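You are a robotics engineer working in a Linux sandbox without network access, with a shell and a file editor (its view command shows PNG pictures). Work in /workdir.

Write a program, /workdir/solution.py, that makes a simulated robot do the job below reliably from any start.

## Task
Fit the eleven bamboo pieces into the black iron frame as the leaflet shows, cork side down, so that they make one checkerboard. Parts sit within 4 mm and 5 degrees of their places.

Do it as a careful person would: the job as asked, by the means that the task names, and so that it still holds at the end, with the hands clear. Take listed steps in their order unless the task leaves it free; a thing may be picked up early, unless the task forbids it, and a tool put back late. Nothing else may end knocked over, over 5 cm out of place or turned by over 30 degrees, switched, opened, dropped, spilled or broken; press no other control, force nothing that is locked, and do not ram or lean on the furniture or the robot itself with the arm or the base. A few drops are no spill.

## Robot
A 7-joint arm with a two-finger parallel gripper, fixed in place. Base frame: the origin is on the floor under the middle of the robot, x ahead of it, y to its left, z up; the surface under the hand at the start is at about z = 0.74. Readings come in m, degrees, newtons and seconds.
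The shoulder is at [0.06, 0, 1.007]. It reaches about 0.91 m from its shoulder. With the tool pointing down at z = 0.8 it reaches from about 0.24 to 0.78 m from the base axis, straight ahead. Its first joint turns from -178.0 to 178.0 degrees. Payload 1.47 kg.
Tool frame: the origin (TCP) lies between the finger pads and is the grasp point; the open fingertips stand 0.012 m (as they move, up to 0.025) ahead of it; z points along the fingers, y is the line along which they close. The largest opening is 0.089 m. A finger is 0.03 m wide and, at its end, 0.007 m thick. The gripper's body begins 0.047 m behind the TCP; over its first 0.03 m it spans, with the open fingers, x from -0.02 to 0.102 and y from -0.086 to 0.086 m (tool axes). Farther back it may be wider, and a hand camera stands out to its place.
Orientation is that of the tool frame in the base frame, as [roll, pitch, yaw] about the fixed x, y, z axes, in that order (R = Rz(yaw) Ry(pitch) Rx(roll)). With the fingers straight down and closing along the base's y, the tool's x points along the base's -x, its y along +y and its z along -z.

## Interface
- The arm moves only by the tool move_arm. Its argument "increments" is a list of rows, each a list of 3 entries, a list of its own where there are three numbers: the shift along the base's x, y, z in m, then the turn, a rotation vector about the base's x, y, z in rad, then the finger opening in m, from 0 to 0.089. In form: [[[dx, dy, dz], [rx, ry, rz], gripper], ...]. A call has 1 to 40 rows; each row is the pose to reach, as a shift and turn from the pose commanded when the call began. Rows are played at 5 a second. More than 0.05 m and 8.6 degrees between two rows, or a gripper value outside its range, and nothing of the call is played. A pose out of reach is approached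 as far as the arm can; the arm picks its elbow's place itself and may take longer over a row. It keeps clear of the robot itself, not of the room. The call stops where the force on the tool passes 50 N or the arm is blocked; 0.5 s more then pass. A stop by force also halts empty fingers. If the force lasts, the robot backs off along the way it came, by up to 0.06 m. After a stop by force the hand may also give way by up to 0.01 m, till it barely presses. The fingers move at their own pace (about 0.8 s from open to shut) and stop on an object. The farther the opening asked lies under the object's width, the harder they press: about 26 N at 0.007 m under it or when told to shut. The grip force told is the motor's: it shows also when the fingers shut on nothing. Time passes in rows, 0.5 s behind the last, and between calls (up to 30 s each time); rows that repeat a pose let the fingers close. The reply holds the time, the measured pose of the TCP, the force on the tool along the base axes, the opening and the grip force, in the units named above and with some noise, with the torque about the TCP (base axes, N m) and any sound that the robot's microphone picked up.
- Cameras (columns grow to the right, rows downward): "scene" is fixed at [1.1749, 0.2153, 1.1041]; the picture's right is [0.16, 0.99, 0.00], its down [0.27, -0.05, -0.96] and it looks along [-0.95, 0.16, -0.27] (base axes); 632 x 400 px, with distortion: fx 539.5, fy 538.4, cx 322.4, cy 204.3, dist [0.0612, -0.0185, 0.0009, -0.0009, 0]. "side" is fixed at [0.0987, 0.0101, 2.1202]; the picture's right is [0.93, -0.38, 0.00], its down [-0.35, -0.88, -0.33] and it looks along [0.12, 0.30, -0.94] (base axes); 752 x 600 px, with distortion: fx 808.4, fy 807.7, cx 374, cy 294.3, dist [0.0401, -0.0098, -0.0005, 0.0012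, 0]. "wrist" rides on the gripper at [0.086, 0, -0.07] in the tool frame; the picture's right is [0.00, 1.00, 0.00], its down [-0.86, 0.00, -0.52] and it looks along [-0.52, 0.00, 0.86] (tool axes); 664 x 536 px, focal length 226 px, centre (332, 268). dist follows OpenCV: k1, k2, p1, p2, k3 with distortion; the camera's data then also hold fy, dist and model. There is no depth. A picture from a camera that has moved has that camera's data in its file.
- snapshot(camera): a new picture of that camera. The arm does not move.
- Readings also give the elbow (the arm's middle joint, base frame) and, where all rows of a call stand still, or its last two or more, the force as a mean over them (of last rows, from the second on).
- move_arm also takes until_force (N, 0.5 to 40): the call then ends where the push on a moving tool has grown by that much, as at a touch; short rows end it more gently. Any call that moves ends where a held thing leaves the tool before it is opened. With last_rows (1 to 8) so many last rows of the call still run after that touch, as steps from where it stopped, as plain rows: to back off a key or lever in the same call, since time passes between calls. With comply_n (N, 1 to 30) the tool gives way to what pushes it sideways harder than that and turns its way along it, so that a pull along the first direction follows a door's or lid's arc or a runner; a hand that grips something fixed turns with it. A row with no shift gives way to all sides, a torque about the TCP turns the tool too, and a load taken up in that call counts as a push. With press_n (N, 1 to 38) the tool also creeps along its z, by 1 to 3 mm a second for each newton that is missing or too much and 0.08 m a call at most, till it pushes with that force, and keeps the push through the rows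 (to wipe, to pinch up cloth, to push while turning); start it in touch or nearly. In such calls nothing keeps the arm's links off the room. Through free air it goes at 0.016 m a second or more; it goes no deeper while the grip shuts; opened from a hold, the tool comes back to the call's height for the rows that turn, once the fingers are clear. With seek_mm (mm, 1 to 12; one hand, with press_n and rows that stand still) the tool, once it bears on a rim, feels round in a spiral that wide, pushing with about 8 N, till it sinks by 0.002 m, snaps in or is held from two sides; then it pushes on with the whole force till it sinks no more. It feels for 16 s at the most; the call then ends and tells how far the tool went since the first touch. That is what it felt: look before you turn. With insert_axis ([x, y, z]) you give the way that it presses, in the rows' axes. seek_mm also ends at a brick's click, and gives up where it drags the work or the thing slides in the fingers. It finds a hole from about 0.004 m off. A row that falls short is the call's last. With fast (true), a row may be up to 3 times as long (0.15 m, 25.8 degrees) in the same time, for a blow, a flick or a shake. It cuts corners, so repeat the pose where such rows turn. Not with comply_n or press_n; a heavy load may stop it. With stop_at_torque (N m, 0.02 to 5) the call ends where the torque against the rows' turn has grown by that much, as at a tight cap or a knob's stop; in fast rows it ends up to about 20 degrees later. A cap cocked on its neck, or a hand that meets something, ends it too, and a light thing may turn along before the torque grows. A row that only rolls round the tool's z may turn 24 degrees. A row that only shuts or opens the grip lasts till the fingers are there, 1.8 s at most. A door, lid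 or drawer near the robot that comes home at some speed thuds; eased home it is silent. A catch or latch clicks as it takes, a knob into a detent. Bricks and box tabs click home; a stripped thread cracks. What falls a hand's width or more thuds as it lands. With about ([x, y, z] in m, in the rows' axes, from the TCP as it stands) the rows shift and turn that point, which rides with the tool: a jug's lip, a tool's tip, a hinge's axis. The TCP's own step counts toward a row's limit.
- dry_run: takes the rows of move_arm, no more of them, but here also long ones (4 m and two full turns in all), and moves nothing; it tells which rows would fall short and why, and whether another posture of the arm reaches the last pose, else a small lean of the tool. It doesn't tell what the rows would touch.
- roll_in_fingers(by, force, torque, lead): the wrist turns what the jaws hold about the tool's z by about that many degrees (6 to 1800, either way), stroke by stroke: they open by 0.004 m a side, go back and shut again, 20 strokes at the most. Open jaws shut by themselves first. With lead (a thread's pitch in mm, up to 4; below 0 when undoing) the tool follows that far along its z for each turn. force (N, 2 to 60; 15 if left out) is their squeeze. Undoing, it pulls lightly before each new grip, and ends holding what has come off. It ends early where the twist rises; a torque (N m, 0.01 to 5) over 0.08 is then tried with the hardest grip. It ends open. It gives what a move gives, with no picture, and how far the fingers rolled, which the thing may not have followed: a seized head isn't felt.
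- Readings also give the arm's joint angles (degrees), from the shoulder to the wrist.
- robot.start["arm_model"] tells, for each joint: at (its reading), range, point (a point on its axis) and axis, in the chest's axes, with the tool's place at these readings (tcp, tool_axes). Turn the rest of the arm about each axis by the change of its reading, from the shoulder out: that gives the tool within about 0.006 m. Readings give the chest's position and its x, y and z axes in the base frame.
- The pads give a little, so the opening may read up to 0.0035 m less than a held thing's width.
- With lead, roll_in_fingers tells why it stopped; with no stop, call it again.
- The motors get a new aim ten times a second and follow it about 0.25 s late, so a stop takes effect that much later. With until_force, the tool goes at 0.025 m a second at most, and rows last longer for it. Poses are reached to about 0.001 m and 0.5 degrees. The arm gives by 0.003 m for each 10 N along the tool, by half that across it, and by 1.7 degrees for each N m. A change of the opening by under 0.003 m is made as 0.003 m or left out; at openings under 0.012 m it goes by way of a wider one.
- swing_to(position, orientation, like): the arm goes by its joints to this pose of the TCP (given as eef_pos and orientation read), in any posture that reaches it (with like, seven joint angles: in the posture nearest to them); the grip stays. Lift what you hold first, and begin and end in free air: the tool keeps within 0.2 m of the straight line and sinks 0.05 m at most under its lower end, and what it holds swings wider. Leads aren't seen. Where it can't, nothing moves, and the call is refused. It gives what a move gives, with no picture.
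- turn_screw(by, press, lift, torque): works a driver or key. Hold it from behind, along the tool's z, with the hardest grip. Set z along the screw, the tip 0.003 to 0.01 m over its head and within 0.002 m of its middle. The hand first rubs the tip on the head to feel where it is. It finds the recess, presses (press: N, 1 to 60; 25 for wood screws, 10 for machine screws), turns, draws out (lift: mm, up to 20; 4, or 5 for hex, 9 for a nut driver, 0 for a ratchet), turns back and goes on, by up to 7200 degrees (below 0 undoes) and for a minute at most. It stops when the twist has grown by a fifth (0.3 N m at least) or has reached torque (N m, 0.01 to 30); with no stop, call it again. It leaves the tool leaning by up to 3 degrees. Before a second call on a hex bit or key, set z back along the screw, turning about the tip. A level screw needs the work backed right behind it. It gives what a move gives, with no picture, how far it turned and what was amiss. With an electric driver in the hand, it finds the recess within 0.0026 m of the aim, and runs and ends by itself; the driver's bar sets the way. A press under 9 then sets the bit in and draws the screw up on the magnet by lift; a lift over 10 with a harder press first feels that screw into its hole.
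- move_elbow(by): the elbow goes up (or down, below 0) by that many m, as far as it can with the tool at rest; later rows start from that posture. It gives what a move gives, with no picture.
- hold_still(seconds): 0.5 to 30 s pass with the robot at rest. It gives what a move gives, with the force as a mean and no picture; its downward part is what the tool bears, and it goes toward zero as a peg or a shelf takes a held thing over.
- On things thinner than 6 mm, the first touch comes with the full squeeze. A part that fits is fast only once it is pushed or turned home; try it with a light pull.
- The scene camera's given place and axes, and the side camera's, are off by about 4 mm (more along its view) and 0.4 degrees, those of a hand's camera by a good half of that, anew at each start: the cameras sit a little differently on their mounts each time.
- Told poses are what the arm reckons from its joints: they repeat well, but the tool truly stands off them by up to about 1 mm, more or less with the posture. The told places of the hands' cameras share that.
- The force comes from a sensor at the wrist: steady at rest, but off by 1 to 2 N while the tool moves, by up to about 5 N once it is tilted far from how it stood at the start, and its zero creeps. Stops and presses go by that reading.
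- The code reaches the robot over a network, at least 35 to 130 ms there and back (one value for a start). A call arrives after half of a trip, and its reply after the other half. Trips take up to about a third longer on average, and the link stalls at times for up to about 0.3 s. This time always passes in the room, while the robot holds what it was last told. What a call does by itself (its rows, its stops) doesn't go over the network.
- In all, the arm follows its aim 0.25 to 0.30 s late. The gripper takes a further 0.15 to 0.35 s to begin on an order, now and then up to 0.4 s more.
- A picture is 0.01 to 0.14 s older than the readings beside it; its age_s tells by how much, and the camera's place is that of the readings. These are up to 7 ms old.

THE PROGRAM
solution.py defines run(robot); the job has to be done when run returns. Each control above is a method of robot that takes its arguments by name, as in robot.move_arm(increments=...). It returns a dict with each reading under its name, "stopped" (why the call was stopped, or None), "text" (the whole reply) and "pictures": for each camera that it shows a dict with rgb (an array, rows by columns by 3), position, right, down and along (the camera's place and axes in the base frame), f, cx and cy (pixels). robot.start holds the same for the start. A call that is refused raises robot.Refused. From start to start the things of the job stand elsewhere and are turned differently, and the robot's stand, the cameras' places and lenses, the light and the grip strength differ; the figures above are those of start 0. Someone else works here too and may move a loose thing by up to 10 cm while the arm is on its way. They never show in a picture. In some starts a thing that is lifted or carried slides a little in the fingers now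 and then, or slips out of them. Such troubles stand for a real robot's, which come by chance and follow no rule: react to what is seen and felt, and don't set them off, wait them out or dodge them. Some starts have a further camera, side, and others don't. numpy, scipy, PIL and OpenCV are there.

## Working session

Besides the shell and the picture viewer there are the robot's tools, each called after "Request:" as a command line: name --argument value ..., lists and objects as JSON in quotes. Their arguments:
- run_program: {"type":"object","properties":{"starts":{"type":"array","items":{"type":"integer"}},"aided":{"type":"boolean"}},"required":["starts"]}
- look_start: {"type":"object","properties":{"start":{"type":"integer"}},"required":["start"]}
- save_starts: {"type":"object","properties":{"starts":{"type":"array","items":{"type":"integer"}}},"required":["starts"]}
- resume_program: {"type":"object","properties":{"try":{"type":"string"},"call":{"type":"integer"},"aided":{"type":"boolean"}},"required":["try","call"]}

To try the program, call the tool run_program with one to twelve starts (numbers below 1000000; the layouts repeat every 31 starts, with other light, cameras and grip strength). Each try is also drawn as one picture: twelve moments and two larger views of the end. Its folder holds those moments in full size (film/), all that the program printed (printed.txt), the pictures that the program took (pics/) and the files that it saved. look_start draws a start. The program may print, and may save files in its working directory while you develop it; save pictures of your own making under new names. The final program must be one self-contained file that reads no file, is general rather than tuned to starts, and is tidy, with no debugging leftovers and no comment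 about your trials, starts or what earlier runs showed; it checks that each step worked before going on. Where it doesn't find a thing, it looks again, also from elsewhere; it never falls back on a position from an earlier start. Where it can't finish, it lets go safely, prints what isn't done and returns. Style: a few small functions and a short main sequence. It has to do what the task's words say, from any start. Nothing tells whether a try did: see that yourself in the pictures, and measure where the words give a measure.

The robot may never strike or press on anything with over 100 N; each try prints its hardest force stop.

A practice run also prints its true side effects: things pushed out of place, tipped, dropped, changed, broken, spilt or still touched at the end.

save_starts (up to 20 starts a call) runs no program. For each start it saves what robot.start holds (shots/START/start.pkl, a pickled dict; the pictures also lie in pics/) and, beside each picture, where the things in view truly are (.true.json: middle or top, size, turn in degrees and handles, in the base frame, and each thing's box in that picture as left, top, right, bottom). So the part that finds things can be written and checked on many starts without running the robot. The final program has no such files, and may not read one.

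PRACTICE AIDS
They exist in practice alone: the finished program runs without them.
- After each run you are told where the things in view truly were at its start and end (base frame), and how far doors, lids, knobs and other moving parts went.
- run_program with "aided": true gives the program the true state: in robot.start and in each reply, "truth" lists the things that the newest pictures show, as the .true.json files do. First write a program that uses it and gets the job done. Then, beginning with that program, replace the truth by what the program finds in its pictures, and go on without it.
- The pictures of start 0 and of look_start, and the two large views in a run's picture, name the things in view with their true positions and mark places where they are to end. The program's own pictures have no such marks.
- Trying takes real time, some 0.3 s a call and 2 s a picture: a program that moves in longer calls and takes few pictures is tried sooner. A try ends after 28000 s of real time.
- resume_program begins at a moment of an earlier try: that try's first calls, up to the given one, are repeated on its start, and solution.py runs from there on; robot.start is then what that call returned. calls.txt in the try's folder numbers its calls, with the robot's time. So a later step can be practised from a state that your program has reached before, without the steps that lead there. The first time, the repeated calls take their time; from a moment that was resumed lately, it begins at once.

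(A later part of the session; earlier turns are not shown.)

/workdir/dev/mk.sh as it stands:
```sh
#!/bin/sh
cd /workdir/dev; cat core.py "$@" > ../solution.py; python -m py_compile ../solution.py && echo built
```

```bash
cd /workdir/dev; sed -n 420,900p core.py
```

```text
        axes, origin = mover.pose[:3, :3], mover.pose[:3, 3]
        rates[:, n] = sense * np.c_[pull @ axes, np.cross(points - origin, pull) @ axes]
    brighter = peek(view.rgb, pixels - 3 * normals).sum(1) > peek(view.rgb, pixels + 3 * normals).sum(1)
    wooden = (peek(view.layers[WOOD], pixels - 2.5 * normals) > 0.3) & (~chequered | (brighter == (tone == LIGHT)))
    return rates, offsets, trust, clear, (wooden | (tone == IRON)) & (clear > 0.3)


def edge_share(rates, weights, on_edge):
    """The share of a thing's edges that lie right, of all or of those that run one way; UNSEEN without any."""
    ways = abs(rates[:, 0]) > abs(rates[:, 1])
    hits, counts = (np.bincount(ways, weights * rates.any(1) * part, 2) for part in (on_edge, 1))
    return min((hits.sum() + 4 * UNSEEN) / (counts.sum() + 4), *(hits + 8) / (counts + 8))


def refine(views, play, camera_play=FIXED, reaches=(6, 4, 2, 1.5)):
    """Moves the things, within their play, till their outlines lie on the edges in the pictures.

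    Returns for each thing the share of its edges that do so, with those of the things on it.
    """
    things = list(play)
    stiffness = np.concatenate([*play.values(), camera_play]) ** -2.0
    moved = np.zeros(len(stiffness))
    for reach in reaches:
        equations = [found for view in views if (found := edge_equations(view, things, reach))]
        if not equations:
            return dict.fromkeys(things, UNSEEN)
        by_thing, offsets, trust, clear, plausible = map(np.concatenate, zip(*equations))
        rates, step = by_thing.reshape(len(offsets), -1), np.zeros(len(stiffness))
        for scale in reach * np.array([1, 0.5, 0.3, 0.2]):
            weights = trust * clear ** 2 / (1 + ((offsets - rates @ step) / scale) ** 2)
            step = np.linalg.solve((rates.T * weights) @ rates + np.diag(stiffness),
                                   rates.T @ (weights * offsets) - stiffness * moved)
        moved += step
        for thing, change in zip(things, step.reshape(-1, 6)):
            thing.place = thing.place @ rigid(change[:3], change[3:])
        for view in views:
            view.pose = view.pose @ rigid(step[-6:-3], step[-3:])
    on_edge = plausible & (abs(offsets - rates @ step) < 1.25)
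    return {thing: edge_share(by_thing[:, n], trust, on_edge) for n, thing in enumerate(things)}


def on_its_face(thing, play):
    """The play of an upright thing, for one that may rest on another face."""
    return (play.reshape(2, 3) @ abs(resting_face(thing.pose)[:3, :3])).ravel()


def best_fit(views, thing, poses, plays, camera_play=FIXED):
    """Refines the thing from each of the poses, leaves it at the best fit, and returns that share."""
    fits = []
    for pose in poses:
        thing.put(pose, thing.base)
        fits.append((refine([copy(view) for view in views], plays, camera_play)[thing], thing.pose))
    share, pose = max(fits, key=lambda fit: fit[0])
    thing.put(pose, thing.base)
    return share


def find_frame(views, frame, near, span, turn):
    pose, _ = match(views, frame, spun(near, turn), span, 5 * MM)
    return match(views, frame, spun(pose, 6 * DEG, 1.5 * DEG), 8 * MM, 2 * MM)[0]


def handle_side(views, frame):
    """The frame's pose or the opposite one, whichever has its handle on something dark."""
    def darkness(pose):
        points = apply(pose, np.array([corners.mean(0) for corners, _ in frame.blocks[1:]]))
        return sum(peek(view.layers[IRON] - view.layers[WOOD], view.project(points)).sum() for view in views)
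    return max(frame.pose, frame.pose @ turned(UP, np.pi), key=darkness)


def wood_spots(views, middle, span, leaflet):
    """Places within reach where the pictures show a piece-sized patch of wood, other than printed."""
    grain = 4 * MM
    half = int(span / grain)
    layers = np.sum([view.from_above((*middle, TABLE + HEIGHT / 2), half, grain) for view in views], axis=0)
    wood = layers[WOOD] / np.maximum(layers[SEEN], 1)
    patch = cv2.GaussianBlur(wood, (0, 0), 0.018 / grain)
    peaks = (patch == cv2.dilate(patch, None, iterations=6)) & (patch > 0.25) & (cv2.blur(wood, (41, 41)) < 0.5)
    spots = (np.argwhere(peaks)[:, ::-1] - half) * grain + middle
    printed = leaflet_distance(leaflet, np.c_[spots, np.full(len(spots), TABLE)]) < -0.01
    return spots[(norm(spots - SHOULDER[:2], axis=1) < REACH) & ~printed]


def find_pieces(views, pieces, spots):
    """Puts the pieces on the spots that suit them best, and returns those that got a place."""
    offers = []
    for spot in spots:
        def hindrance(view):
            return norm(view.pose[:2, 3] - spot) - view.shows((*spot, TABLE))
        clearest = sorted(views, key=hindrance)[:2]
        for piece in pieces:
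            pose, share = match(clearest[:1], piece, spun(rigid((*spot, TABLE)), step=10 * DEG), 0.02, 2.5 * MM)
            if share > 0.42:
                offers.append((*match(clearest, piece, spun(pose, 6 * DEG, 3 * DEG), 5 * MM, 1.5 * MM), piece))
    found = []
    for pose, share, piece in sorted(offers, key=lambda offer: -offer[1]):
        middles = apply(pose, piece.boxes.mean(1))
        if share > 0.5 and piece not in found and all(other.distance(middles).min() > 0 for other in found):
            piece.put(pose)
            found.append(piece)
    return found


def fallen_poses(views, piece, spots, leaflet):
    """The likeliest poses of a piece that may lie aslant, on any face or on top of other things."""
    offers = [match(views, piece, spun(piece.stood(face, spot, TABLE + up), step=12 * DEG), 0.035, 2.5 * MM)
              for face, spot, up in product([UPRIGHT, *FALLEN], spots, (0, 0.014, 0.028))
              if np.ptp(piece.corners(face)[:, 2]) + up < TALLEST]
    offers = [offer for offer in offers if leaflet_distance(leaflet, piece.corners(offer[0])).mean() > 0]
    steps = np.vstack([np.zeros(6), np.eye(6)[2:], -np.eye(6)[2:]]) * (0, 0, 0.03, 1, 1, 0.6)
    for pose, _ in sorted(offers, key=lambda offer: -offer[1])[:6]:
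        for size in np.array([12, 12, 12, 8, 8, 8, 4, 4, 4]) * DEG:
            pose, share = match(views, piece, [nudged(pose, size * step) for step in steps], 8 * MM, 1.5 * MM)
        if share > 0.5:
            yield pose


def rolls(bar):
    """The straight piece's pose with each of its long faces for a top, the uppermost first."""
    axis = rigid(UP * HEIGHT / 2)
    poses = [bar.pose @ axis @ turned((1, 0, 0), quarter * np.pi / 2) @ inv(axis) for quarter in range(4)]
    return np.roll(poses, -np.argmax([pose[2, 2] for pose in poses]), axis=0)


def cork_pose(view, bar):
    """The straight piece's true pose: on its side, a reddish strip of cork narrows its chequered face."""
    upright, cork_left, _, cork_right = rolls(bar)
    along, aside = bar.boxes.mean(1)[:, :1] + np.linspace(-7, 7, 9) * MM, np.arange(-12, 12.1, 0.25) * MM
    pixels = np.float32(view.project(apply(upright, np.dstack(np.meshgrid(along, aside, [HEIGHT])))))
    colours = cv2.remap(view.rgb, pixels, None, cv2.INTER_LINEAR).reshape(len(aside), 4, -1, 3).mean(2)
    steps = np.diff(colours[..., 1])
    chequered = np.median(steps / np.median(steps, axis=0), axis=1) > 0.5
    if chequered.sum() * 0.25 * MM > HEIGHT - 0.8 * CORK:
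        return upright
    redness = (colours / np.median(colours[:, 0], axis=0) @ (1, -1, 0)).min(1)
    return cork_left if aside[redness.argmax()] > 0 else cork_right


def find_leaflet(views, middle):
    """Pose of the middle of the leaflet's foot, from the board that is printed on it."""
    grain, half, rim = 6 * MM, 85, 40
    slant = 0.027 + (5.5 - np.arange(6)) * LEAFLET_CELL
    across = (np.arange(8) - 5) * LEAFLET_CELL
    contrasts = [sum(layers[LIGHT] - layers[DARK] for layers in (
        view.from_above((*middle, TABLE + up * np.sin(LEAFLET_SLOPE)), half + rim, grain) for view in views))
        for up in slant]
    contrasts = [cv2.GaussianBlur(contrast, (0, 0), 1.5) for contrast in contrasts]
    best, leaflet = 0, None
    for turn in spun(np.eye(4), step=2 * DEG):
        score = 0
        for row, column in product(range(6), range(8)):
            cell = apply(turn, np.array([across[column], slant[row] * np.cos(LEAFLET_SLOPE), 0]))
            x, y = np.round(cell[:2] / grain).astype(int) + rim
            score += contrasts[row][y:y + 2 * half + 1, x:x + 2 * half + 1] * (1 if (row + column) % 2 else -1)
        if score.max() > best:
            best, (row, column) = score.max(), np.unravel_index(score.argmax(), score.shape)
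            leaflet = rigid((*(middle + (np.array([column, row]) - half) * grain), TABLE)) @ turn
    return leaflet if best > 20 else None


# ---------------------------------------------------------------- the arm

def hand_pose(position, yaw, lean=0.0, roll=0.0):
    """Fingers down, the camera on the side of yaw, the fingertips tilted toward that side by lean."""
    return rigid(position, Rotation.from_euler("ZXY", (yaw, np.pi + roll, lean)).as_rotvec())


def posture(pose):
    """The distance from shoulder to wrist, the wrist's bend and the hand's twist, for a pose."""
    x, y, along = (pose[:3, 3] - SHOULDER) @ pose[:3, :3] - (0, 0, HAND_LENGTH)
    across = np.hypot(x, y) - WRIST_OFFSET
    stretch = np.hypot(across, along)
    cosine = (FOREARM ** 2 + stretch ** 2 - UPPER_ARM ** 2) / (2 * FOREARM * stretch)
    bend = np.arctan2(across, along) - np.arccos(np.clip(cosine, -1, 1)) - FOREARM_KINK
    return stretch, bend, -np.arctan2(y, x)


def to_polar(pose):
    """Radius, bearing, height, turn, lean and roll of the hand, about the arm's first axis."""
    yaw, roll, lean = Rotation.from_matrix(pose[:3, :3] * (1, -1, -1)).as_euler("ZXY")
    radius, bearing, twist = norm(pose[:2, 3] - SHOULDER[:2]), bearing_of(pose[:, 3]), posture(pose)[2]
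    return np.array([radius, bearing, pose[2, 3], wrap(yaw - bearing + twist) - twist, -lean, roll])


def from_polar(radius, bearing, height, turn=0.0, lean=0.0, roll=0.0):
    x, y = SHOULDER[:2] + radius * np.array([np.cos(bearing), np.sin(bearing)])
    return hand_pose((x, y, height), bearing + turn, lean, roll)


def margins(pose, leaflet):
    """Room left for reach, wrist, leaflet, tilt and table: ample from 1 up, and none at 0."""
    stretch, bend, twist = posture(pose)
    corners = apply(pose, HAND_CORNERS)
    clear = leaflet_distance(leaflet, corners).min()
    return np.array([(UPPER_ARM + FOREARM - 0.009 - stretch) / 0.02, (bend + 15 * DEG) / (30 * DEG),
                     (164 * DEG - abs(twist)) / (15 * DEG), (clear - 0.014) / 0.02,
                     (-pose[2, 2] - 0.45) / 0.1, (corners[:, 2].min() - TABLE - 0.025) / 0.01])


def clears_table(hand):
    return margins(hand, None)[-2:].min() > 0.2


def strain(pose, leaflet):
    """What a pose of the hand costs; other leaflets may stand in a row with this one."""
    left = margins(pose, leaflet)
    row = leaflet_distance(leaflet, apply(pose, HAND_CORNERS), half_width=1.0).min()
    return np.inf if left.min() < 0 else np.maximum(1 - left, 0).sum() + np.clip(1 - row / 0.03, 0, 3)


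def route(start, end, leaflet):
    """Poses from start to end, round the arm's first axis, drawn back as far as the way needs it."""
    first, last = to_polar(start), to_polar(end)
    enough = min(0, margins(start, leaflet).min(), margins(end, leaflet).min()) - 0.2
    ways = []
    for limit in (1.0, 0.75, 0.7, 0.65, 0.6, 0.55, 0.5, 0.45, 0.4):
        corners = [first, np.r_[min(first[0], limit), first[1:]], np.r_[min(last[0], limit), last[1:]], last]
        poses = []
        for a, b in zip(corners, corners[1:]):
            radius, bearing, height, turn, lean, roll = b - a
            count = max(norm((radius, bearing * max(a[0], b[0]), height)) / 0.035,
                        norm((bearing + turn, lean, roll)) / (7.5 * DEG))
            poses += [from_polar(*polar) for polar in np.linspace(a, b, int(np.ceil(count)) + 1)[1:]]
        ways.append((min([enough] + [margins(pose, leaflet).min() for pose in poses]), poses + [end]))
        if ways[-1][0] == enough:
            break
    return max(ways, key=lambda way: way[0])[1]


def backed_off(hand, by):
    """The pose from which the fingers come down along their pads' faces."""
    closing = hand[:3, 1]
    return rigid(by * (UP - closing * closing[2])) @ hand


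class Arm:
    """The robot, with its last readings and the error of its hand camera's told place."""

    def __init__(self, robot):
        self.robot, self.state = robot, robot.start
        self.opening, self.mount_error = WIDEST, np.eye(4)

    @property
    def pose(self):
        turn = Rotation.from_euler("xyz", self.state["orientation"], degrees=True)
        return rigid(self.state["eef_pos"], turn.as_rotvec())

    @property
    def holding(self):
        return self.state["grip_force"] > 8 and self.state["grip_width"] > self.opening + 4 * MM

    @property
    def twisted(self):
        return max(np.abs(self.state["joint angles"])[[2, 4]]) > 45

    def look(self):
        return View(self.robot.snapshot(camera="wrist")["pictures"]["wrist"], self)

    def play(self, changes, **options):
        """Plays rows of shift and turn, and tells whether they ran to their end."""
        rows = [[*np.round(change, 4).reshape(2, 3).tolist(), float(self.opening)] for change in changes]
        try:
            self.state = self.robot.move_arm(increments=rows, **options)
        except self.robot.Refused as refusal:
            raise Setback(refusal) from refusal
        return not self.state["stopped"]

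    def follow(self, poses):
        for first in range(0, len(poses), 22):
            start, part = self.pose, poses[first:first + 22]
            if not self.play([difference(start, pose) for pose in part]):
                raise Setback(self.state["stopped"])
            if not close(self.pose, part[-1], 8 * MM, 4 * DEG):
                raise Setback("the arm fell short")

    def shift(self, by, step, **options):
        return self.play(np.linspace(0, (*by, 0, 0, 0), min(int(norm(by) / step), 38) + 2)[1:], **options)

    def rise(self, by):
        if not self.shift(UP * by, step=0.02):
            raise Setback(self.state["stopped"])

    def feel_toward(self, goal, force, step=2 * MM):
        """Goes straight toward a pose until a touch, and tells how much higher it has stayed."""
        self.shift(goal[:3, 3] - self.pose[:3, 3], step, until_force=force)
        return self.pose[2, 3] - goal[2, 3]

    def lower(self, by, force, step=2 * MM):
        return self.feel_toward(raised(self.pose, -by), force, step)

    def set_fingers(self, opening):
        self.opening = np.clip(opening, 0, WIDEST)
        self.play(np.zeros((3, 6)))
        return self.state["grip_width"]

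    def settle(self, goal):
        """Homes in on a pose more finely than the arm's smallest step, by coming at it anew."""
        tolerance = np.array([0.22 * MM, 0.22 * MM, 1.5 * MM, 0.35 * DEG, 0.35 * DEG, 0.18 * DEG])
        jog = np.array([3 * MM, 3 * MM, 3 * MM, 1.5 * DEG, 1.5 * DEG, 1.5 * DEG])
        for attempt in range(10):
            error = difference(self.pose, goal)
            off = abs(error) > tolerance * (1 + attempt / 15)
            if not off.any():
                return
            error = off * np.where(abs(error) > 4 * tolerance, error, error / 2)
            if not self.play([error + off * jog, error, error]):
                raise Setback(self.state["stopped"])

    def straighten(self):
        """Draws the hand up and back, and swings the arm into its upright posture."""
        radius, bearing = to_polar(self.pose)[:2]
        pose = from_polar(np.clip(radius, 0.4, 0.5), bearing, TABLE + LEAFLET_TOP + 0.07)
        self.shift(pose[:3, 3] - self.pose[:3, 3], step=0.03)
        angles = Rotation.from_matrix(pose[:3, :3]).as_euler("xyz", degrees=True)
        with suppress(self.robot.Refused):
            self.state = self.robot.move_elbow(by=0.3)
            self.state = self.robot.swing_to(position=pose[:3, 3].tolist(), orientation=angles.tolist(),
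                                             like=[bearing / DEG, -5, 0, 120, 0, 70, 0])


# ---------------------------------------------------------------- choosing grips

# The hand's pose in the piece's axes, and how the piece is turned when put down, unless it goes to its slot.
Grip = namedtuple("Grip", "pose width cost outcome", defaults=[None])
Plan = namedtuple("Plan", "cost grip approach opening", defaults=[None] * 3)


def pad_spans(lean, depth):
    """Along a leaning pad: where it comes near the piece's top, where it bears, and its lowest height."""
    x, z = np.meshgrid(np.linspace(-PAD / 2, PAD / 2, 31), np.linspace(-0.03, 0, 31))
    along, _, up = apply(hand_pose((0, 0, 0), 0, lean), np.c_[x.ravel(), 0 * x.ravel(), z.ravel()]).T
    spans = [along[up < up.min() + depth - below] for below in (-MM, 2.5 * MM)]
    near, bearing = (np.array([span.min(), span.max()]) for span in spans)
    return near + (-2.5 * MM, 2.5 * MM), bearing + (MM, -MM), up.min()


def walls(cells, near, bearing):
    """The outermost walls between the pads, and the stretch over which the pads face each other on them."""
    between = cells[(cells[:, 1, 0] > near[0]) & (cells[:, 0, 0] < near[1])]
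    if not len(between):
        return None
    sides = between[:, 0, 1].min(), between[:, 1, 1].max()
    start, end = bearing
    for n, side in enumerate(sides):
        wall = between[abs(between[:, n, 1] - side) < MM][:, :, 0].clip(*bearing)
        wall = wall[wall[:, 1] > wall[:, 0] + MM]
        start, end = max(start, wall.min(initial=1)), min(end, wall.max(initial=-1))
    return (*sides, start, end) if end - start > 6 * MM and sides[1] - sides[0] < WIDEST - 4 * MM else None


def grips(piece, face, lean, depth):
    """The best grips from above on each side of a piece that rests on a face."""
    near, bearing, lowest = pad_spans(lean, depth)
    for quarter in range(4):
        basis = inv(face) @ turned(UP, quarter * np.pi / 2)
        cells = np.sort(piece.boxes @ basis[:3, :3], axis=1)
        middle, top, options = cells.mean((0, 1)), cells[:, 1, 2].max(), []
        for x in np.arange(-0.06, 0.06, 1.5 * MM):
            if found := walls(cells[cells[:, 1, 2] > top - MM], near + x, bearing + x):
                left, right, start, end = found
                cost = (3 * max(1 - (end - start) / 0.018, 0) + abs((start + end) / 2 - middle[0]) / 0.02
                        + ((right - left) / 0.05) ** 2 + abs(lean) / (15 * DEG))
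                tip = hand_pose((x, (left + right) / 2, top - depth - lowest), 0, lean)
                options.append((x, Grip(basis @ tip @ rigid(-UP * fingertip(right - left)), right - left, cost)))
        while options:
            best_x, best = min(options, key=lambda option: option[1].cost)
            options = [option for option in options if abs(option[0] - best_x) > 0.012]
            yield best


def all_grips(piece, face):
    return [grip._replace(outcome=face) for lean in np.arange(-55, 56, 11) * DEG
            for grip in grips(piece, face, lean, 0.014) if clears_table(piece.stood(face, np.zeros(2)) @ grip.pose)]


def finger_points(pose, width, opening):
    """Points of the space that the fingers' ends sweep between a grip and an opening."""
    points = [(x, side * y, fingertip(width) - behind) for behind, thickness in FINGER_PROFILE
              for y in np.linspace(width / 2 + MM, opening / 2 + thickness, 3)
              for x, side in product(np.linspace(-0.017, 0.017, 4), (-1, 1))]
    return apply(pose, np.array(points))


def room(things, points):
    return min([thing.distance(points).min() for thing in things], default=1.0)


class Work:
    """The arm and all that is known about the things."""

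    def __init__(self, robot):
        self.arm, self.frame, self.leaflet = Arm(robot), make_frame(), None
        self.pieces = [make_piece(mark) for mark in "123456789AB"]
        self.table_points, self.misses, self.pushed, self.staged, self.pressed = [], [], [], set(), set()
        self.bar = min(self.pieces, key=lambda piece: np.ptp(piece.boxes[..., 1]))
        self.board_in_doubt, self.cork_seen_at = False, np.eye(4)

    @property
    def missing(self):
        return [piece for piece in self.pieces if piece.place is None]

    @property
    def waiting(self):
        return [piece for piece in self.pieces if piece.base is not self.frame]

    def pieces_on(self, base):
        return [piece for piece in self.pieces if piece.place is not None and piece.base is base]

    def things(self, but=None):
        return [thing for thing in [self.frame] + self.pieces if thing.place is not None and thing is not but]

    def slot(self, piece):
        return self.frame.pose @ piece.slot

    def travel(self, pose):
        self.arm.follow(route(self.arm.pose, pose, self.leaflet))

    def cost(self, hand):
        """What it costs to come down to a pose of the hand, more where that has gone wrong before."""
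        misses = sum(close(hand, miss, 0.015, 20 * DEG) for miss in self.misses)
        return (strain(hand, self.leaflet) + strain(backed_off(hand, HOVER), self.leaflet)) / 2 + 2 * misses


def taking(work, piece, pose, grip, skew=0.0):
    """The plan for a grip on the piece lying at a pose; a skewed hand turns the piece as it shuts."""
    tip = apply(grip.pose, np.array([0, 0, fingertip(grip.width)]))
    approach = rigid(tip, (0, 0, skew)) @ rigid(-tip) @ grip.pose
    hand = pose @ approach
    cost = grip.cost + work.cost(hand)
    if cost < np.inf and abs(hand[2, 1]) < 0.7:
        for extra, spare in enumerate((0.016, 0.008)):
            opening = min(grip.width + spare + 0.06 * abs(skew), WIDEST)
            points = finger_points(hand, grip.width, opening)
            if points[:, 2].min() > TABLE + MM and room(work.things(but=piece), points) > MM:
                if not skew or room([piece], finger_points(piece.pose @ approach, opening, opening)) > 3 * MM:
                    return Plan(cost + 2 * extra + 6 * abs(skew), grip, approach, opening)
    return Plan(np.inf)


def cheapest(plans):
    return min(plans, key=lambda plan: plan.cost, default=Plan(np.inf))


def release_height(work, piece, hand, width, margin):
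    """How far above its place the hand has to let go, for the fingers to stay clear of all else."""
    points, others = finger_points(hand, width, width + RELEASE), work.things(but=piece)
    if room(others, points) > margin:
        return 0.0
    return next((up for up in np.arange(1, 17) * MM if room(others, points + (0, 0, up)) > margin), np.inf)


def slot_grips(work, piece):
    """Grips with which the piece can be set into its slot, with the cost of that added."""
    for lean, depth in product(np.array([0, 8, 16, 24, 32, 40, -8, -16]) * DEG, (9 * MM, 12 * MM)):
        for grip in grips(piece, UPRIGHT, lean, depth):
            hand = work.slot(piece) @ grip.pose
            cost = work.cost(hand)
            if cost < np.inf and (drop := release_height(work, piece, hand, grip.width, 2 * MM)) < 0.0155:
                yield grip._replace(cost=grip.cost + cost + (drop - 2 * depth) / 0.006 + 3)


def letting_go(piece, grip, turn, spot):
    """The pose, turned so, in which a piece is let go: on a spot, or as near to it as the fingers allow."""
    pose = piece.stood(turn, spot)
    return raised(pose, max(TABLE + 1.5 * MM - finger_points(pose @ grip.pose, grip.width, WIDEST)[:, 2].min(), 0))


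def tipping_grips(piece, face):
    """Grips with which a fallen piece can be tipped so far that it comes down nearer to upright."""
    corners, weight = piece.corners(face), apply(face, piece.boxes.mean((0, 1)))
    for grip, sense in product(all_grips(piece, face), (1, -1)):
        axis = sense * (face @ grip.pose)[:3, 1]
        balance = np.arctan2(((corners - weight) @ np.cross(axis, UP)).max(), weight[2] - corners[:, 2].min())
        landed = turned(axis, np.pi / 2) @ face
        if landed[2, 2] > face[2, 2] + 0.5 and (tall := np.ptp(piece.corners(landed)[:, 2])) < TALLEST:
            for angle in np.linspace(min(balance + 22 * DEG, 86 * DEG), np.pi / 2, 3):
                tipped = turned(axis, angle) @ face
                pose = letting_go(piece, grip, tipped, np.zeros(2))
                hand, drop = pose @ grip.pose, piece.corners(pose)[:, 2].min() - TABLE
                if clears_table(hand) and drop < 8 * MM:
                    cost = grip.cost + 3 * (2 - hand[2, 2] ** 2 - angle) + drop / (3 * MM) + (tall - HEIGHT) / 0.03
```

```bash
cd /workdir/dev; sed -n 900,1360p core.py
```

```text
                    cost = grip.cost + 3 * (2 - hand[2, 2] ** 2 - angle) + drop / (3 * MM) + (tall - HEIGHT) / 0.03
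                    yield grip._replace(cost=cost, outcome=tipped)


def useful_grips(work, piece, face):
    usable = slot_grips(work, piece) if face is UPRIGHT else tipping_grips(piece, face)
    return sorted(usable, key=lambda grip: grip.cost)


def plan_shift(work, piece):
    """A grip that merely takes the piece away from where it lies."""
    return cheapest(taking(work, piece, piece.pose, grip, skew * DEG)
                    for grip in all_grips(piece, resting_face(piece.pose)) for skew in (0, 12, -12, 24, -24))


def plan_move(work, piece):
    """The piece to take next and how: this one, toward its slot or aside, or else one that is in its way."""
    useful = useful_grips(work, piece, resting_face(piece.pose))
    direct = cheapest(taking(work, piece, piece.pose, grip) for grip in useful)
    if direct.grip and (piece in work.staged or direct.cost < max(useful[0].cost + 3, 6)):
        return piece, direct
    neighbours = sorted(work.pieces_on(None), key=lambda other: room([other], piece.corners(piece.pose)))
    for mover in [piece] + [other for other in neighbours if other is not piece][:1]:
        if useful and room([mover], piece.corners(piece.pose)) < 0.04 and (plan := plan_shift(work, mover)).grip:
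            return mover, plan
    piece.lose()
    work.board_in_doubt = True
    raise Setback(f"no grip reaches {piece.name} and its slot")


def free_spots(work, piece):
    """Spots of bare table within easy reach; those that are near, roomy and far from the edges come first."""
    known = np.float32(work.table_points)
    hull, spots = cv2.convexHull(known), []
    for spot in product(*(np.arange(low, high, 0.02) for low, high in zip(known.min(0), known.max(0)))):
        space = room(work.things(but=piece), np.array([(*spot, TABLE)]))
        inland = cv2.pointPolygonTest(hull, spot, True)
        if inland > 0.02 and space > 0.04 and 0.42 < norm(spot - SHOULDER[:2]) < 0.67:
            spots.append((norm(spot - piece.pose[:2, 3]) - 5 * min(space, 0.075) - 3 * min(inland, 0.07), spot))
    return [spot for _, spot in sorted(spots)]


def resting_place(work, piece, outcome):
    """The pose on bare table to which the held piece is best brought, to be taken from there again."""
    held = Grip(inv(piece.place), work.arm.state["grip_width"], 0)
    then, options = useful_grips(work, piece, resting_face(outcome))[:12], []
    for spot in free_spots(work, piece)[:40]:
        for pose in (letting_go(piece, held, turn, spot) for turn in spun(outcome, step=20 * DEG)[1:]):
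            cost = taking(work, piece, pose, held).cost + norm(difference(piece.pose, pose)[3:])
            corners = piece.corners(pose)
            space = min(room(work.things(but=piece), corners), leaflet_distance(work.leaflet, corners).min() - 0.02)
            if cost < np.inf and space > 0.012:
                again = cheapest(taking(work, piece, pose, grip) for grip in then).cost
                options.append((cost + min(again, 30), pose))
        if any(cost < 30 for cost, _ in options):
            break
    if not options:
        raise Setback(f"there is no room to put {piece.name} down")
    return min(options, key=lambda option: option[0])[1]


def way_in(work, piece):
    """The pose near its slot at which the piece has most room to come down between the others."""
    shares = np.array(list(product((0, 0.15, 0.85, 1), (0, 0.15, 0.85, 1), [0.5])))
    points = np.vstack([low + shares * (high - low) for low, high in piece.boxes])
    best = np.zeros(3)
    for step in (1, 1, 0.25):
        changes = best + step * np.array(list(product(range(-2, 3), range(-2, 3), (-1, 0, 1))))
        poses = [work.slot(piece) @ rigid((x * MM, y * MM, 0), (0, 0, turn * DEG)) for x, y, turn in changes]
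        gaps = [other.distance(np.array([apply(pose, points) for pose in poses])) for other in work.pieces_on(work.frame)]
        costs = sum(np.exp(-gap / (0.7 * MM)).sum(1) for gap in gaps) + changes ** 2 @ (0.1, 0.1, 0.6)
        best = changes[costs.argmin()]
    return poses[costs.argmin()]


def pushes(work, piece):
    """For each wall that stands out of the slot: a cost, where shut fingers fit beside it, and their way."""
    for middle, quarter in product(piece.boxes.mean(1), range(4)):
        wall = rigid(middle, (0, 0, quarter * np.pi / 2)) @ rigid((PITCH / 2, 0, 0))
        outward = (piece.pose @ wall)[:3, 0]
        out = difference(work.slot(piece) @ wall, piece.pose @ wall)[:3] @ outward
        for aside, yaw, lean in product((0, -0.01, 0.01), (90, -90), (0, 12, 24)) if out > 2 * MM else ():
            tip = hand_pose((0.011, aside, 5 * MM + PAD / 2 * np.sin(lean * DEG)), yaw * DEG, lean * DEG)
            hand = piece.pose @ wall @ tip @ rigid(-UP * fingertip(0))
            if room(work.things(), finger_points(hand, 0, 0)) > MM and (cost := work.cost(hand)) < np.inf:
                yield cost + lean / 15 + (abs(aside) / 10 - out) / MM, piece, hand, -outward * (out + 4 * MM)


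def plan_push(work):
    """The piece, hand pose and way for pushing a seated piece home, if one needs that."""
    options = [push for piece in work.pieces_on(work.frame) if work.pushed.count(piece) < 3
               for push in pushes(work, piece)]
    return min(options, key=lambda option: option[0])[1:] if options else None


def plan_cork_check(work):
    """How to look along the straight piece, if it is next or seated and has moved since its cork was seen."""
    bar = work.bar
    if bar in work.waiting[1:] or bar.pose[2, 2] < -0.7 or close(work.cork_seen_at, bar.pose, 3 * MM, 5 * DEG):
        return None
    top = rolls(bar)[0]
    plan = cheapest(Plan(grip.cost + work.cost(top @ grip.pose), grip)
                    for grip in all_grips(bar, UPRIGHT) if grip.width < PITCH)
    return backed_off(top @ plan.grip.pose, HOVER) if plan.cost < np.inf else None


# ---------------------------------------------------------------- looking

def look_from(work, radius, bearing, height, turn=0, lean=0):
    work.arm.opening = WIDEST
    work.travel(from_polar(radius, bearing, height, turn * DEG, lean * DEG))
    return work.arm.look()


def backdrop(work):
    return dict.fromkeys(work.things(), FIXED)


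def spot_frame(work):
    """Brings the hand camera over the frame, from where the first pictures show it, and finds it."""
    arm, frame = work.arm, work.frame
    views = [View(picture, arm if name == "wrist" else None) for name, picture in arm.robot.start["pictures"].items()]
    pose, share = match(views, frame, spun(on_table(arm.pose), np.pi / 2), 0.65, 8 * MM)
    arm.straighten()
    own, guess = bearing_of(arm.pose[:, 3]), bearing_of(pose[:, 3])
    first = [guess] if share > 0.45 and abs(guess - own) < 70 * DEG else []
    sightings = []
    for bearing in first + [own + aside * DEG for aside in (0, -35, 35, -70, 70)]:
        view = look_from(work, 0.5, bearing, 1.02, lean=25)
        pose = find_frame([view], frame, on_table(view.pose), 0.35, np.pi)
        sightings.append((best_fit([view], frame, [pose], {frame: LYING}, MOUNT), pose, view))
        if sightings[-1][0] > CERTAIN:
            break
    share, pose, view = max(sightings, key=lambda sighting: sighting[0])
    if share < RIGHT:
        frame.lose()
        raise Setback("the frame is not to be seen")
    frame.put(pose)
    return view


def survey(work):
    """Finds frame, leaflet and pieces, and with them the true place of the hand's camera."""
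    arm, frame = work.arm, work.frame
    views = [spot_frame(work)]
    middle = frame.pose[:2, 3]
    for radius, aside, turn, lean in ((0.56, -28, 0, 25), (0.5, -17, 90, 0), (0.5, 17, -90, 0), (0.56, 28, 0, 25)):
        views.append(look_from(work, radius, bearing_of(middle) + aside * DEG, 1.02, turn, lean))
    work.leaflet = find_leaflet(views, middle)
    find_pieces(views, work.pieces, wood_spots(views, middle, 0.55, work.leaflet))
    shares = refine(views, dict.fromkeys(work.things(), LYING), MOUNT, (6, 5, 4, 3, 2, 1.5))
    for piece in work.pieces_on(None):
        if shares[piece] < RIGHT:
            piece.place = None
    arm.mount_error = inv(views[0].told) @ views[0].pose
    frame.put(handle_side(views, frame))
    take_stock(work, views, middle, 0.55)
    work.table_points = [thing.pose[:2, 3] for thing in work.things()]


def track_frame(work, views):
    """Measures the frame and the pieces in it; a frame that was moved is looked for nearby."""
    frame, before = work.frame, on_table(work.frame.pose)
    play = backdrop(work) | {frame: NEARBY}
    if best_fit(views, frame, [before], play) < RIGHT:
        bare = [view.without(work.pieces_on(None) + work.pieces_on(work.arm)) for view in views]
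        if best_fit(views, frame, [before, find_frame(bare, frame, before, 0.18, 60 * DEG)], play) < RIGHT:
            frame.put(before)
            work.board_in_doubt = True
            raise Setback("the frame is not where it was")
    refine(views, play | dict.fromkeys(work.pieces_on(frame), SEATED))


def take_stock(work, views, middle, span):
    """Forgets loose pieces that have gone from their places, and looks for all that are missing."""
    def verify(pieces, least):
        shares = refine(views, backdrop(work) | {piece: on_its_face(piece, LYING) for piece in pieces})
        for piece in pieces:
            if shares[piece] < least:
                piece.lose()

    verify([piece for piece in work.pieces_on(None) if norm(piece.pose[:2, 3] - middle) < span], WRONG)
    if work.missing:
        bare = [view.without(work.things()) for view in views]
        verify(find_pieces(bare, work.missing, wood_spots(bare, middle, span, work.leaflet)), RIGHT)


def look_round(work, point):
    """Three pictures of a point on the table, from different sides."""
    radius, bearing = norm(point - SHOULDER[:2]), bearing_of(point)
    radius = np.clip(radius - 0.03, 0.36, 0.6)
    return [look_from(work, radius - 0.05 * (side == 0), bearing + 0.05 / radius * side, 0.92, 70 * side)
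            for side in (-1, 0, 1)]


def accept_if_seated(work, piece):
    """Counts a piece as seated if it lies flat on the frame's floor at its slot, and tells whether it does."""
    if piece.reversible and piece.pose[:3, 0] @ work.slot(piece)[:3, 0] < 0:
        piece.put(piece.pose @ turned(UP, np.pi), piece.base)
    off = abs(difference(work.slot(piece), piece.pose))
    seated = norm(off[:2]) < PITCH / 2 and off[2] < 2 * MM and norm(off[3:5]) < 2.5 * DEG and off[5] < 10 * DEG
    if seated:
        piece.put(piece.pose, work.frame)
        piece.place = rigid((*piece.place[:2, 3], FLOOR), (0, 0, heading(piece.place)))
    return seated


def find_fallen(work, views, piece, point):
    """Looks near a point for a piece in any pose, and takes it to lie flat if the pictures allow that."""
    bare = [view.without(work.things()) for view in views]
    spots = sorted(wood_spots(bare, point, 0.25, work.leaflet), key=lambda spot: norm(spot - point))[:2]
    poses, others = [work.slot(piece), *fallen_poses(bare, piece, [point, *spots], work.leaflet)], backdrop(work)
    share, pose = best_fit(views, piece, poses, others | {piece: FREE}), piece.pose
    flat_share = best_fit(views, piece, [piece.flattened(pose)], others | {piece: on_its_face(piece, LYING)})
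    if share - flat_share > (0.03 if room(others, piece.corners(pose)) < 0.012 else 0.2):
        piece.put(pose)
    return max(share, flat_share) > RIGHT


def search(work, piece):
    """Looks for a piece round the place where it was last, and then over the whole table."""
    middle = work.frame.pose[:2, 3]
    points = [] if piece.last_seen is None else [piece.last_seen[:2, 3]]
    points += [from_polar(0.6, bearing_of(middle) + aside * DEG, 0)[:2, 3] for aside in (0, -30, 30)]
    for point in points:
        views = look_round(work, point)
        take_stock(work, views, point, 0.25)
        if piece.place is not None or find_fallen(work, views, piece, point):
            accept_if_seated(work, piece)
            return
        piece.place = None
    raise Setback(f"{piece.name} is not to be seen")


def measure_piece(work, view, piece):
    """Measures a lying piece from close by, and tells whether it is still about where it was."""
    bare, before = view.without(work.things(but=piece)), piece.pose
    pose, _ = match([bare], piece, spun(before, 20 * DEG, 4 * DEG), 0.025, 1.5 * MM)
    play = on_its_face(piece, NEARBY) if close(before, piece.flattened(before), 2 * MM, DEG) else SETTLING
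    if best_fit([view], piece, [before, pose], backdrop(work) | {piece: play}) < RIGHT:
        work.misses.append(backed_off(work.arm.pose, -HOVER))
        piece.put(before)
        piece.lose()
        raise Setback(f"{piece.name} is not where it was")
    return close(before, piece.pose, 6 * MM, 5 * DEG)


def check_cork(work, lookout):
    """Finds out on which face the straight piece lies, as three of them look alike from afar."""
    bar, work.arm.opening = work.bar, 0.05
    work.travel(lookout)
    view = work.arm.look()
    if measure_piece(work, view, bar):
        bar.put(cork_pose(view, bar))
        accept_if_seated(work, bar)
        work.cork_seen_at = bar.pose


def measure_held(work, view, piece):
    """Between the pads a piece can slide, and turn about the line along which they close."""
    closing, before = abs(piece.place[1, :3]), piece.pose
    play = backdrop(work) | {piece: np.r_[3 * MM - 2 * MM * closing, 0.2 * DEG + 3 * DEG * closing]}
    if best_fit([view], piece, [before], play) < RIGHT or not close(before, piece.pose, 3 * MM, 3 * DEG):
        piece.put(before, work.arm)
        raise Setback(f"{piece.name} has slid in the fingers")


def check_seats(work, views, pieces):
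    """Makes sure that the pieces sit in their slots; those that do not have to be found anew."""
    track_frame(work, views)
    for piece in pieces:
        share = best_fit(views, piece, [piece.pose], backdrop(work) | {piece: SETTLING})
        if share < UNSEEN or not accept_if_seated(work, piece):
            piece.lose()
    if work.missing:
        raise Setback(f"{work.missing[0].name} does not sit in its slot")


def inspect(work):
    work.board_in_doubt = False
    check_seats(work, look_round(work, work.frame.pose[:2, 3]), work.pieces_on(work.frame))


# ---------------------------------------------------------------- the job

def lift(work, piece):
    work.arm.rise(max(TABLE + FLOOR + CARRY - piece.corners(piece.pose)[:, 2].min(), 0.015))


def take(work, piece, plan):
    arm, width = work.arm, plan.grip.width
    hand = piece.pose @ plan.approach
    work.misses.append(hand)
    arm.follow([backed_off(hand, 0.028), backed_off(hand, 0.02)])
    if arm.feel_toward(hand, force=5) > 2 * MM:
        raise Setback(f"the fingers met something at {piece.name}")
    if not -3 * MM < arm.set_fingers(width - 0.009) - width < 5 * MM:
        raise Setback(f"the fingers did not close on {piece.name}")
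    x, _, z = apply(inv(arm.pose), hand[:3, 3])
    piece.base, piece.place = arm, rigid((x, 0, z)) @ inv(plan.grip.pose)
    work.misses.pop()
    work.pressed.discard(piece)
    lift(work, piece)


def let_go(work, piece, pose, base=None):
    arm = work.arm
    arm.set_fingers(arm.state["grip_width"] + RELEASE)
    piece.put(pose, base)
    arm.rise(0.035)


def set_down(work, piece, outcome):
    """Puts the held piece on bare table; unless it is upright, it has to be found there anew."""
    goal = resting_place(work, piece, outcome)
    work.travel(raised(goal, FLOOR + CARRY) @ inv(piece.place))
    work.arm.lower(FLOOR + CARRY - 0.015, force=3, step=5 * MM)
    work.arm.lower(piece.corners(piece.pose)[:, 2].min() - TABLE + MM, force=3)
    let_go(work, piece, goal)
    work.staged.add(piece)
    if outcome is not UPRIGHT:
        piece.lose()


def hover_over_slot(work, piece):
    """Brings the held piece over its slot, and measures both."""
    for _ in range(4):
        hand = work.slot(piece) @ inv(piece.place)
        if margins(hand, work.leaflet).min() < -0.3:
            break
        work.travel(raised(hand, CARRY))
        view = work.arm.look()
        measure_held(work, view, piece)
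        track_frame(work, [view])
        if close(hand, work.slot(piece) @ inv(piece.place), 4 * MM, 4 * DEG):
            return
    raise Setback(f"this grip does not bring {piece.name} to its slot")


def insert(work, piece):
    """Lowers the piece where there is most room, draws it home sideways and lets it go."""
    arm = work.arm
    for _ in range(2):
        hover_over_slot(work, piece)
        entry, home = (pose @ inv(piece.place) for pose in (way_in(work, piece), work.slot(piece)))
        arm.settle(raised(entry, HEIGHT + 4 * MM))
        if arm.lower(arm.pose[2, 3] - home[2, 3] - ENGAGED, force=10, step=MM) < 1.3 * MM:
            change = difference(arm.pose, raised(home, ENGAGED))
            arm.play([change / 2, change, change])
            height = release_height(work, piece, home, arm.state["grip_width"], 0)
            arm.lower(max(ENGAGED - height, 0), force=6, step=1.5 * MM)
            let_go(work, piece, work.slot(piece), work.frame)
            check_seats(work, [arm.look()], [piece])
            return
        lift(work, piece)
    work.misses.append(home)
    work.board_in_doubt = True
    raise Setback(f"{piece.name} did not go in")


def press(work, piece):
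    """Presses with shut fingers on the highest cell of a piece that stands proud of its slot."""
    top = max(apply(piece.pose, piece.boxes.mean(1) + UP * HEIGHT / 2), key=lambda point: point[2])
    hands = [hand_pose(top, yaw * DEG, lean * DEG) @ rigid(-UP * fingertip(0))
             for yaw, lean in product(range(0, 360, 30), (0, 12, 24))]
    work.arm.opening = 0
    work.travel(raised(min(hands, key=lambda hand: work.cost(hand) + 20 * hand[2, 2]), 0.03))
    work.arm.lower(top[2] - TABLE - FLOOR - HEIGHT + 0.033, force=12, step=MM)
    work.arm.rise(0.04)
    work.pressed.add(piece)
    piece.lose()


def push(work, piece, hand, way):
    """Pushes a piece along the frame's floor with shut fingers, if the frame is still where it was."""
    arm, frame_before = work.arm, work.frame.pose
    arm.opening = 0
    work.travel(raised(hand, HOVER))
    track_frame(work, [arm.look()])
    if close(frame_before, work.frame.pose, 1.5 * MM, DEG):
        work.pushed.append(piece)
        if arm.feel_toward(hand, force=5) < 2 * MM:
            arm.shift(way, step=MM, until_force=6)
            arm.shift(-way / norm(way) * 2 * MM, step=2 * MM)
        arm.rise(HOVER)
        piece.lose()


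def advance(work, piece):
    """Brings a loose piece one move nearer to sitting in its slot."""
    off = difference(work.slot(piece), piece.pose)
    if piece not in work.pressed and norm(off[:2]) < 3.5 * MM and off[2] < 0.015 and norm(off[3:]) < 15 * DEG:
        return press(work, piece)
    piece, plan = plan_move(work, piece)
    work.arm.opening = plan.opening
    work.travel(backed_off(piece.pose @ plan.approach, HOVER))
    if measure_piece(work, work.arm.look(), piece):
        take(work, piece, plan)
        if plan.grip.outcome is None:
            insert(work, piece)
        else:
            set_down(work, piece, plan.grip.outcome)


def recover(work):
    """After a setback: sets down what the hand holds, on bare table if it can, and lifts the hand clear."""
    arm = work.arm
    for piece in work.pieces_on(arm):
        if arm.holding:
            with suppress(Setback):
                lift(work, piece)
                set_down(work, piece, resting_face(piece.pose))
    if arm.holding:
        arm.lower(arm.pose[2, 3] - TABLE, force=4, step=3 * MM)
    for piece in work.pieces_on(arm):
        piece.lose()
    arm.set_fingers(arm.state["grip_width"] + RELEASE)
    arm.shift(UP * max(TABLE + 0.1 - arm.pose[2, 3], 0), step=0.02)


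def next_step(work):
    """Does the next thing that is to be done, and tells whether the board is complete."""
    waiting = work.waiting
    if work.arm.twisted:
        work.arm.straighten()
    if work.frame.place is None:
        survey(work)
    elif work.missing:
        search(work, work.missing[0])
    elif (lookout := plan_cork_check(work)) is not None:
        check_cork(work, lookout)
    elif work.board_in_doubt or not waiting:
        inspect(work)
        return not waiting
    elif plan := plan_push(work):
        push(work, *plan)
    else:
        advance(work, waiting[0])
    return False


def run(robot):
    work, trouble, fewest, steps_since_progress = Work(robot), "no progress", 11, 0
    while steps_since_progress < PATIENCE:
        try:
            if next_step(work):
                print("All eleven pieces sit in the frame.")
                return
        except Setback as setback:
            trouble = setback
            recover(work)
        steps_since_progress = 0 if len(work.waiting) < fewest else steps_since_progress + 1
        fewest = min(fewest, len(work.waiting))
    undone = ", ".join(piece.name for piece in work.waiting) or "the last check"
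    print(f"Not done: {undone}. Last setback: {trouble}.")
```

```bash
cd /workdir/dev; cat trailer.py; cat summ.py; cat tilt.py; ls ../runs
```

```text
# ======== practice diagnostics ========
import pickle as _pickle, time as _time, traceback as _tb, copy as _copy
_NAMES = "stepped zigzag crooked notched tee corner angle square long hooked thick".split()
_log = open("log.txt", "w")
_S = dict(n=0, work=None, truth={}, pic=0)
def L(*a):
    print(*a, file=_log); _log.flush()
def _mm(d): return "[%s | %s]" % (" ".join("%.2f" % v for v in np.array(d[:3]) / MM), " ".join("%.2f" % v for v in np.array(d[3:]) / DEG))
def _tname(t): return "iron frame" if t.name == "frame" else _NAMES[int(t.name.split()[1]) - 1] + " bamboo piece"
def _terr(t):
    tr = _S["truth"].get(_tname(t))
    if tr is None or t.place is None: return ""
    c = apply(t.pose, np.array([0, .022, .009]) if t.name == "frame" else np.array([0, 0, .01]))
    return "vs truth %s yaw %.1f tilt %s" % (np.round((c - tr["centre"]) / MM, 1), wrap(2 * (heading(t.pose) - tr["yaw"] * DEG)) / 2 / DEG, tr.get("tilt"))
def _tamper(f, k): return f(**k)
class _Robot:
    def __init__(s, r): s._r = r; s.start = r.start; s.Refused = r.Refused; s._take(r.start)
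    def _take(s, o):
        for t in o.get("truth") or []: _S["truth"][t["name"]] = t
    def __getattr__(s, name):
        f = getattr(s._r, name)
        def call(**k):
            _S["n"] += 1
            try: o = _tamper(f, k) if name == "move_arm" else f(**k)
            except Exception as e:
                L("  #%d %s REFUSED %s" % (_S["n"], name, e)); raise
            s._take(o)
            if name == "snapshot": _S["pic"] = _S["n"]; L("  #%d snapshot" % _S["n"])
            elif "eef_pos" in o:
                L("  #%d %s n%d %s t%.0f pos %s ori %s g%.1f/%.0f F%s J%s %s" % (_S["n"], name[:4], len(k.get("increments", [])), {a: b for a, b in k.items() if a in ("until_force", "press_n", "seek_mm", "comply_n")} or "", o["t"], o["eef_pos"], o["orientation"], o["grip_width"] / MM, o["grip_force"], o["wrist_force"], np.round(o["joint angles"]).astype(int).tolist(), o["stopped"] or ""))
            return o
        return call
def _wrap(name, before=None, after=None):
    f = globals()[name]
    def g(*a, **k):
        c = before(*a, **k) if before else None
        try: r = f(*a, **k)
        except Setback as e:
            L("!", name, "setback:", e); raise
        if after: after(r, c, *a, **k)
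        return r
    globals()[name] = g
def _state():
    w = _S["work"]
    return dict(arm=w.arm.pose, width=w.arm.state["grip_width"], mount=w.arm.mount_error, leaflet=w.leaflet, truth=dict(_S["truth"]),
                things={t.name: (None if t.place is None else t.pose, "arm" if t.base is w.arm else "frame" if t.base is w.frame else None) for t in [w.frame] + w.pieces})
_look = Arm.look
def _look2(self):
    v = _look(self); _S.setdefault("looks", {})[_S["pic"]] = _state(); _pickle.dump(_S["looks"], open("looks.pkl", "wb")); return v
Arm.look = _look2
_winit = Work.__init__
def _winit2(self, robot): _winit(self, robot); _S["work"] = self
Work.__init__ = _winit2
def _bf(r, c, views, t, poses, *a):
    w = _S["work"]; rel = "slot " + _mm(difference(t.slot, t.place)) if t.base is w.frame else ""
    L("    fit %s n%d %.2f moved %s %s %s mytilt %.0f" % (t.name, len(poses), r, _mm(difference(poses[0], t.pose)), rel, _terr(t), np.arccos(np.clip(t.pose[2, 2], -1, 1)) / DEG))
_wrap("best_fit", None, _bf)
_wrap("track_frame", None, lambda r, c, w, views: L("    seats", " ".join("%d:%.1f,%.1f,%.1f" % (n + 1, *(difference(p.slot, p.place)[[0, 1, 5]] / (MM, MM, DEG))) for n, p in enumerate(w.pieces) if p.base is w.frame)))
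_wrap("take_stock", None, lambda r, c, w, *a: L("    stock missing", [(p.name, _S["truth"].get(_tname(p), {}).get("centre"), _S["truth"].get(_tname(p), {}).get("tilt")) for p in w.missing]))
def _sv(r, c, work):
    _S["surveyed"] = True
    L("survey mount", _mm(difference(np.eye(4), work.arm.mount_error)), "leaflet", None if work.leaflet is None else np.round([*work.leaflet[:2, 3], heading(work.leaflet) / DEG], 3), "missing", [p.name for p in work.pieces if p.place is None])
_wrap("survey", None, _sv)
def _pl(r, c, work, piece):
    piece, r = r; q = to_polar(piece.pose @ r.approach); q2 = to_polar(work.slot(piece) @ r.grip.pose)
    f = lambda q: "r%.2f az%.0f turn%.0f lean%.0f" % (q[0], *(q[[1, 3, 4]] / DEG))
    L("== plan %s cost %.1f width %.0f grip %s: %s -> %s %s (%.1fs)" % (piece.name, r.cost, r.grip.width / MM, np.round(r.grip.pose[:3, 3] / MM), f(q), f(q2), "SLOT" if r.grip.outcome is None else "STAGE" if r.grip.outcome is resting_face(piece.pose) else "TIP STAGE", _time.process_time() - c))
_wrap("plan_move", lambda *a: _time.process_time(), _pl)
_wrap("way_in", None, lambda r, c, w, p: L("    way in", _mm(difference(p.slot, inv(w.frame.pose) @ r))))
_wrap("resting_place", lambda *a: _time.process_time(), lambda r, c, w, p, o: L("    resting place", np.round(r[:3, 3], 3), "hand", np.round(to_polar(r @ inv(p.place)) / (1, DEG, 1, DEG, DEG, DEG), 2), "%.1fs" % (_time.process_time() - c)))
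for _n in ("search", "recover", "take", "insert", "set_down", "measure_piece", "check_seats", "inspect", "press", "push", "check_cork", "next_step"):
    if _n in globals(): _wrap(_n, lambda *a, _n=_n, **k: _n != "next_step" and L(" >", _n))
_wrap("cork_pose", None, lambda r, c, v, bar: L("    CORK mytilt %.0f" % (np.arccos(np.clip(r[2, 2], -1, 1)) / DEG), _terr(bar)))
_run = run
def run(robot):
    try: _run(_Robot(robot))
    except Exception:
        L(_tb.format_exc()); print("CRASH", _tb.format_exc()[-300:])
    w = _S["work"]
    print("calls", _S["n"], "seated", len(w.pieces_on(w.frame)), "cpu %.0f" % _time.process_time(), "tilted", {n: t["tilt"] for n, t in _S["truth"].items() if "bamboo" in n and t.get("tilt", 0) > 2})
    L("END seated", len(w.pieces_on(w.frame)))
"""summ.py RUNPREFIX...: one line per run + setbacks"""
import sys,glob,re
for pre in sys.argv[1:]:
  for d in sorted(glob.glob(f'/workdir/runs/{pre}*')):
    t=open(d+'/log.txt').read().split('\n'); out=[]; last=''; n=''
    for l in t:
        m=re.match(r'  #(\d+)',l)
        if m: n=m[1]
        if l.startswith('survey'): out.append(re.sub(r'mount \[.*?\] | ?leaflet \[.*?\]| ?missing \[\]','',l[7:]))
        if l.startswith('! ') and l.split('setback:')[1]!=last: last=l.split('setback:')[1]; out.append('#%s%s'%(n,re.sub(r'stopped in row \d+: the held thing.*','SLIP',last)[:45]))
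        elif l.startswith('== plan'):
            last=''
            if 'STAGE' in l: out.append('#%s %s %s'%(n,'tip' if 'TIP' in l else 'stage',l.split()[3]))
        elif m and 'J[' in l and l.split(']')[-1].strip() and 'left the tool' not in l: out.append('#%s STOP(%s)'%(n,re.sub('stopped in |the ','',l.split(']')[-1].strip())[:22])) if "': 3}" not in l else 0
        elif 'REFUSED' in l or 'Error' in l or l.startswith('END') or l.startswith('DROP'): out.append(l[:150])
    print(d.split('/')[-1],'|',' | '.join(out))
"""tilt.py RUNPREFIX...: true tilts of the pieces at the last look"""
import sys,glob,pickle
for pre in sys.argv[1:]:
  for d in sorted(glob.glob(f'/workdir/runs/{pre}*')):
    try: L=pickle.load(open(d+'/looks.pkl','rb'))
    except Exception: continue
    T=L[max(L)]['truth']; bad={n:t.get('tilt') for n,t in T.items() if 'bamboo' in n and t.get('tilt',0)>2}
    if bad: print(d.split('/')[-1],bad)
004_start0
005_start0
006_start0
007_start0
008_start1
008_start11
008_start12
008_start13
008_start15
008_start17
008_start20
008_start22
008_start24
008_start29
008_start5
008_start9
009_start0
009_start1
010_start0
011_start0
011_start1
011_start12
011_start15
011_start20
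011_start9
012_start1
012_start12
012_start15
012_start20
012_start26
012_start9
013_start1
013_start12
013_start15
013_start20
013_start26
013_start9
014_start2
014_start3
014_start4
014_start6
015_start2
015_start3
016_start3
016_start7
017_start10
017_start11
017_start13
017_start14
017_start5
017_start8
018_start17
018_start47
018_start49
018_start50
018_start52
018_start53
018_start54
018_start55
019_start56
019_start58
019_start59
019_start60
019_start61
019_start62
020_start60
021_start60
022_start60
023_start0
024_start60
025_start124
025_start149
025_start151
025_start152
025_start153
025_start154
026_start131
026_start143
026_start145
027_start156
027_start159
027_start163
027_start167
```

```bash
cd /workdir/dev; ./mk.sh trailer.py
```

```text
built
```

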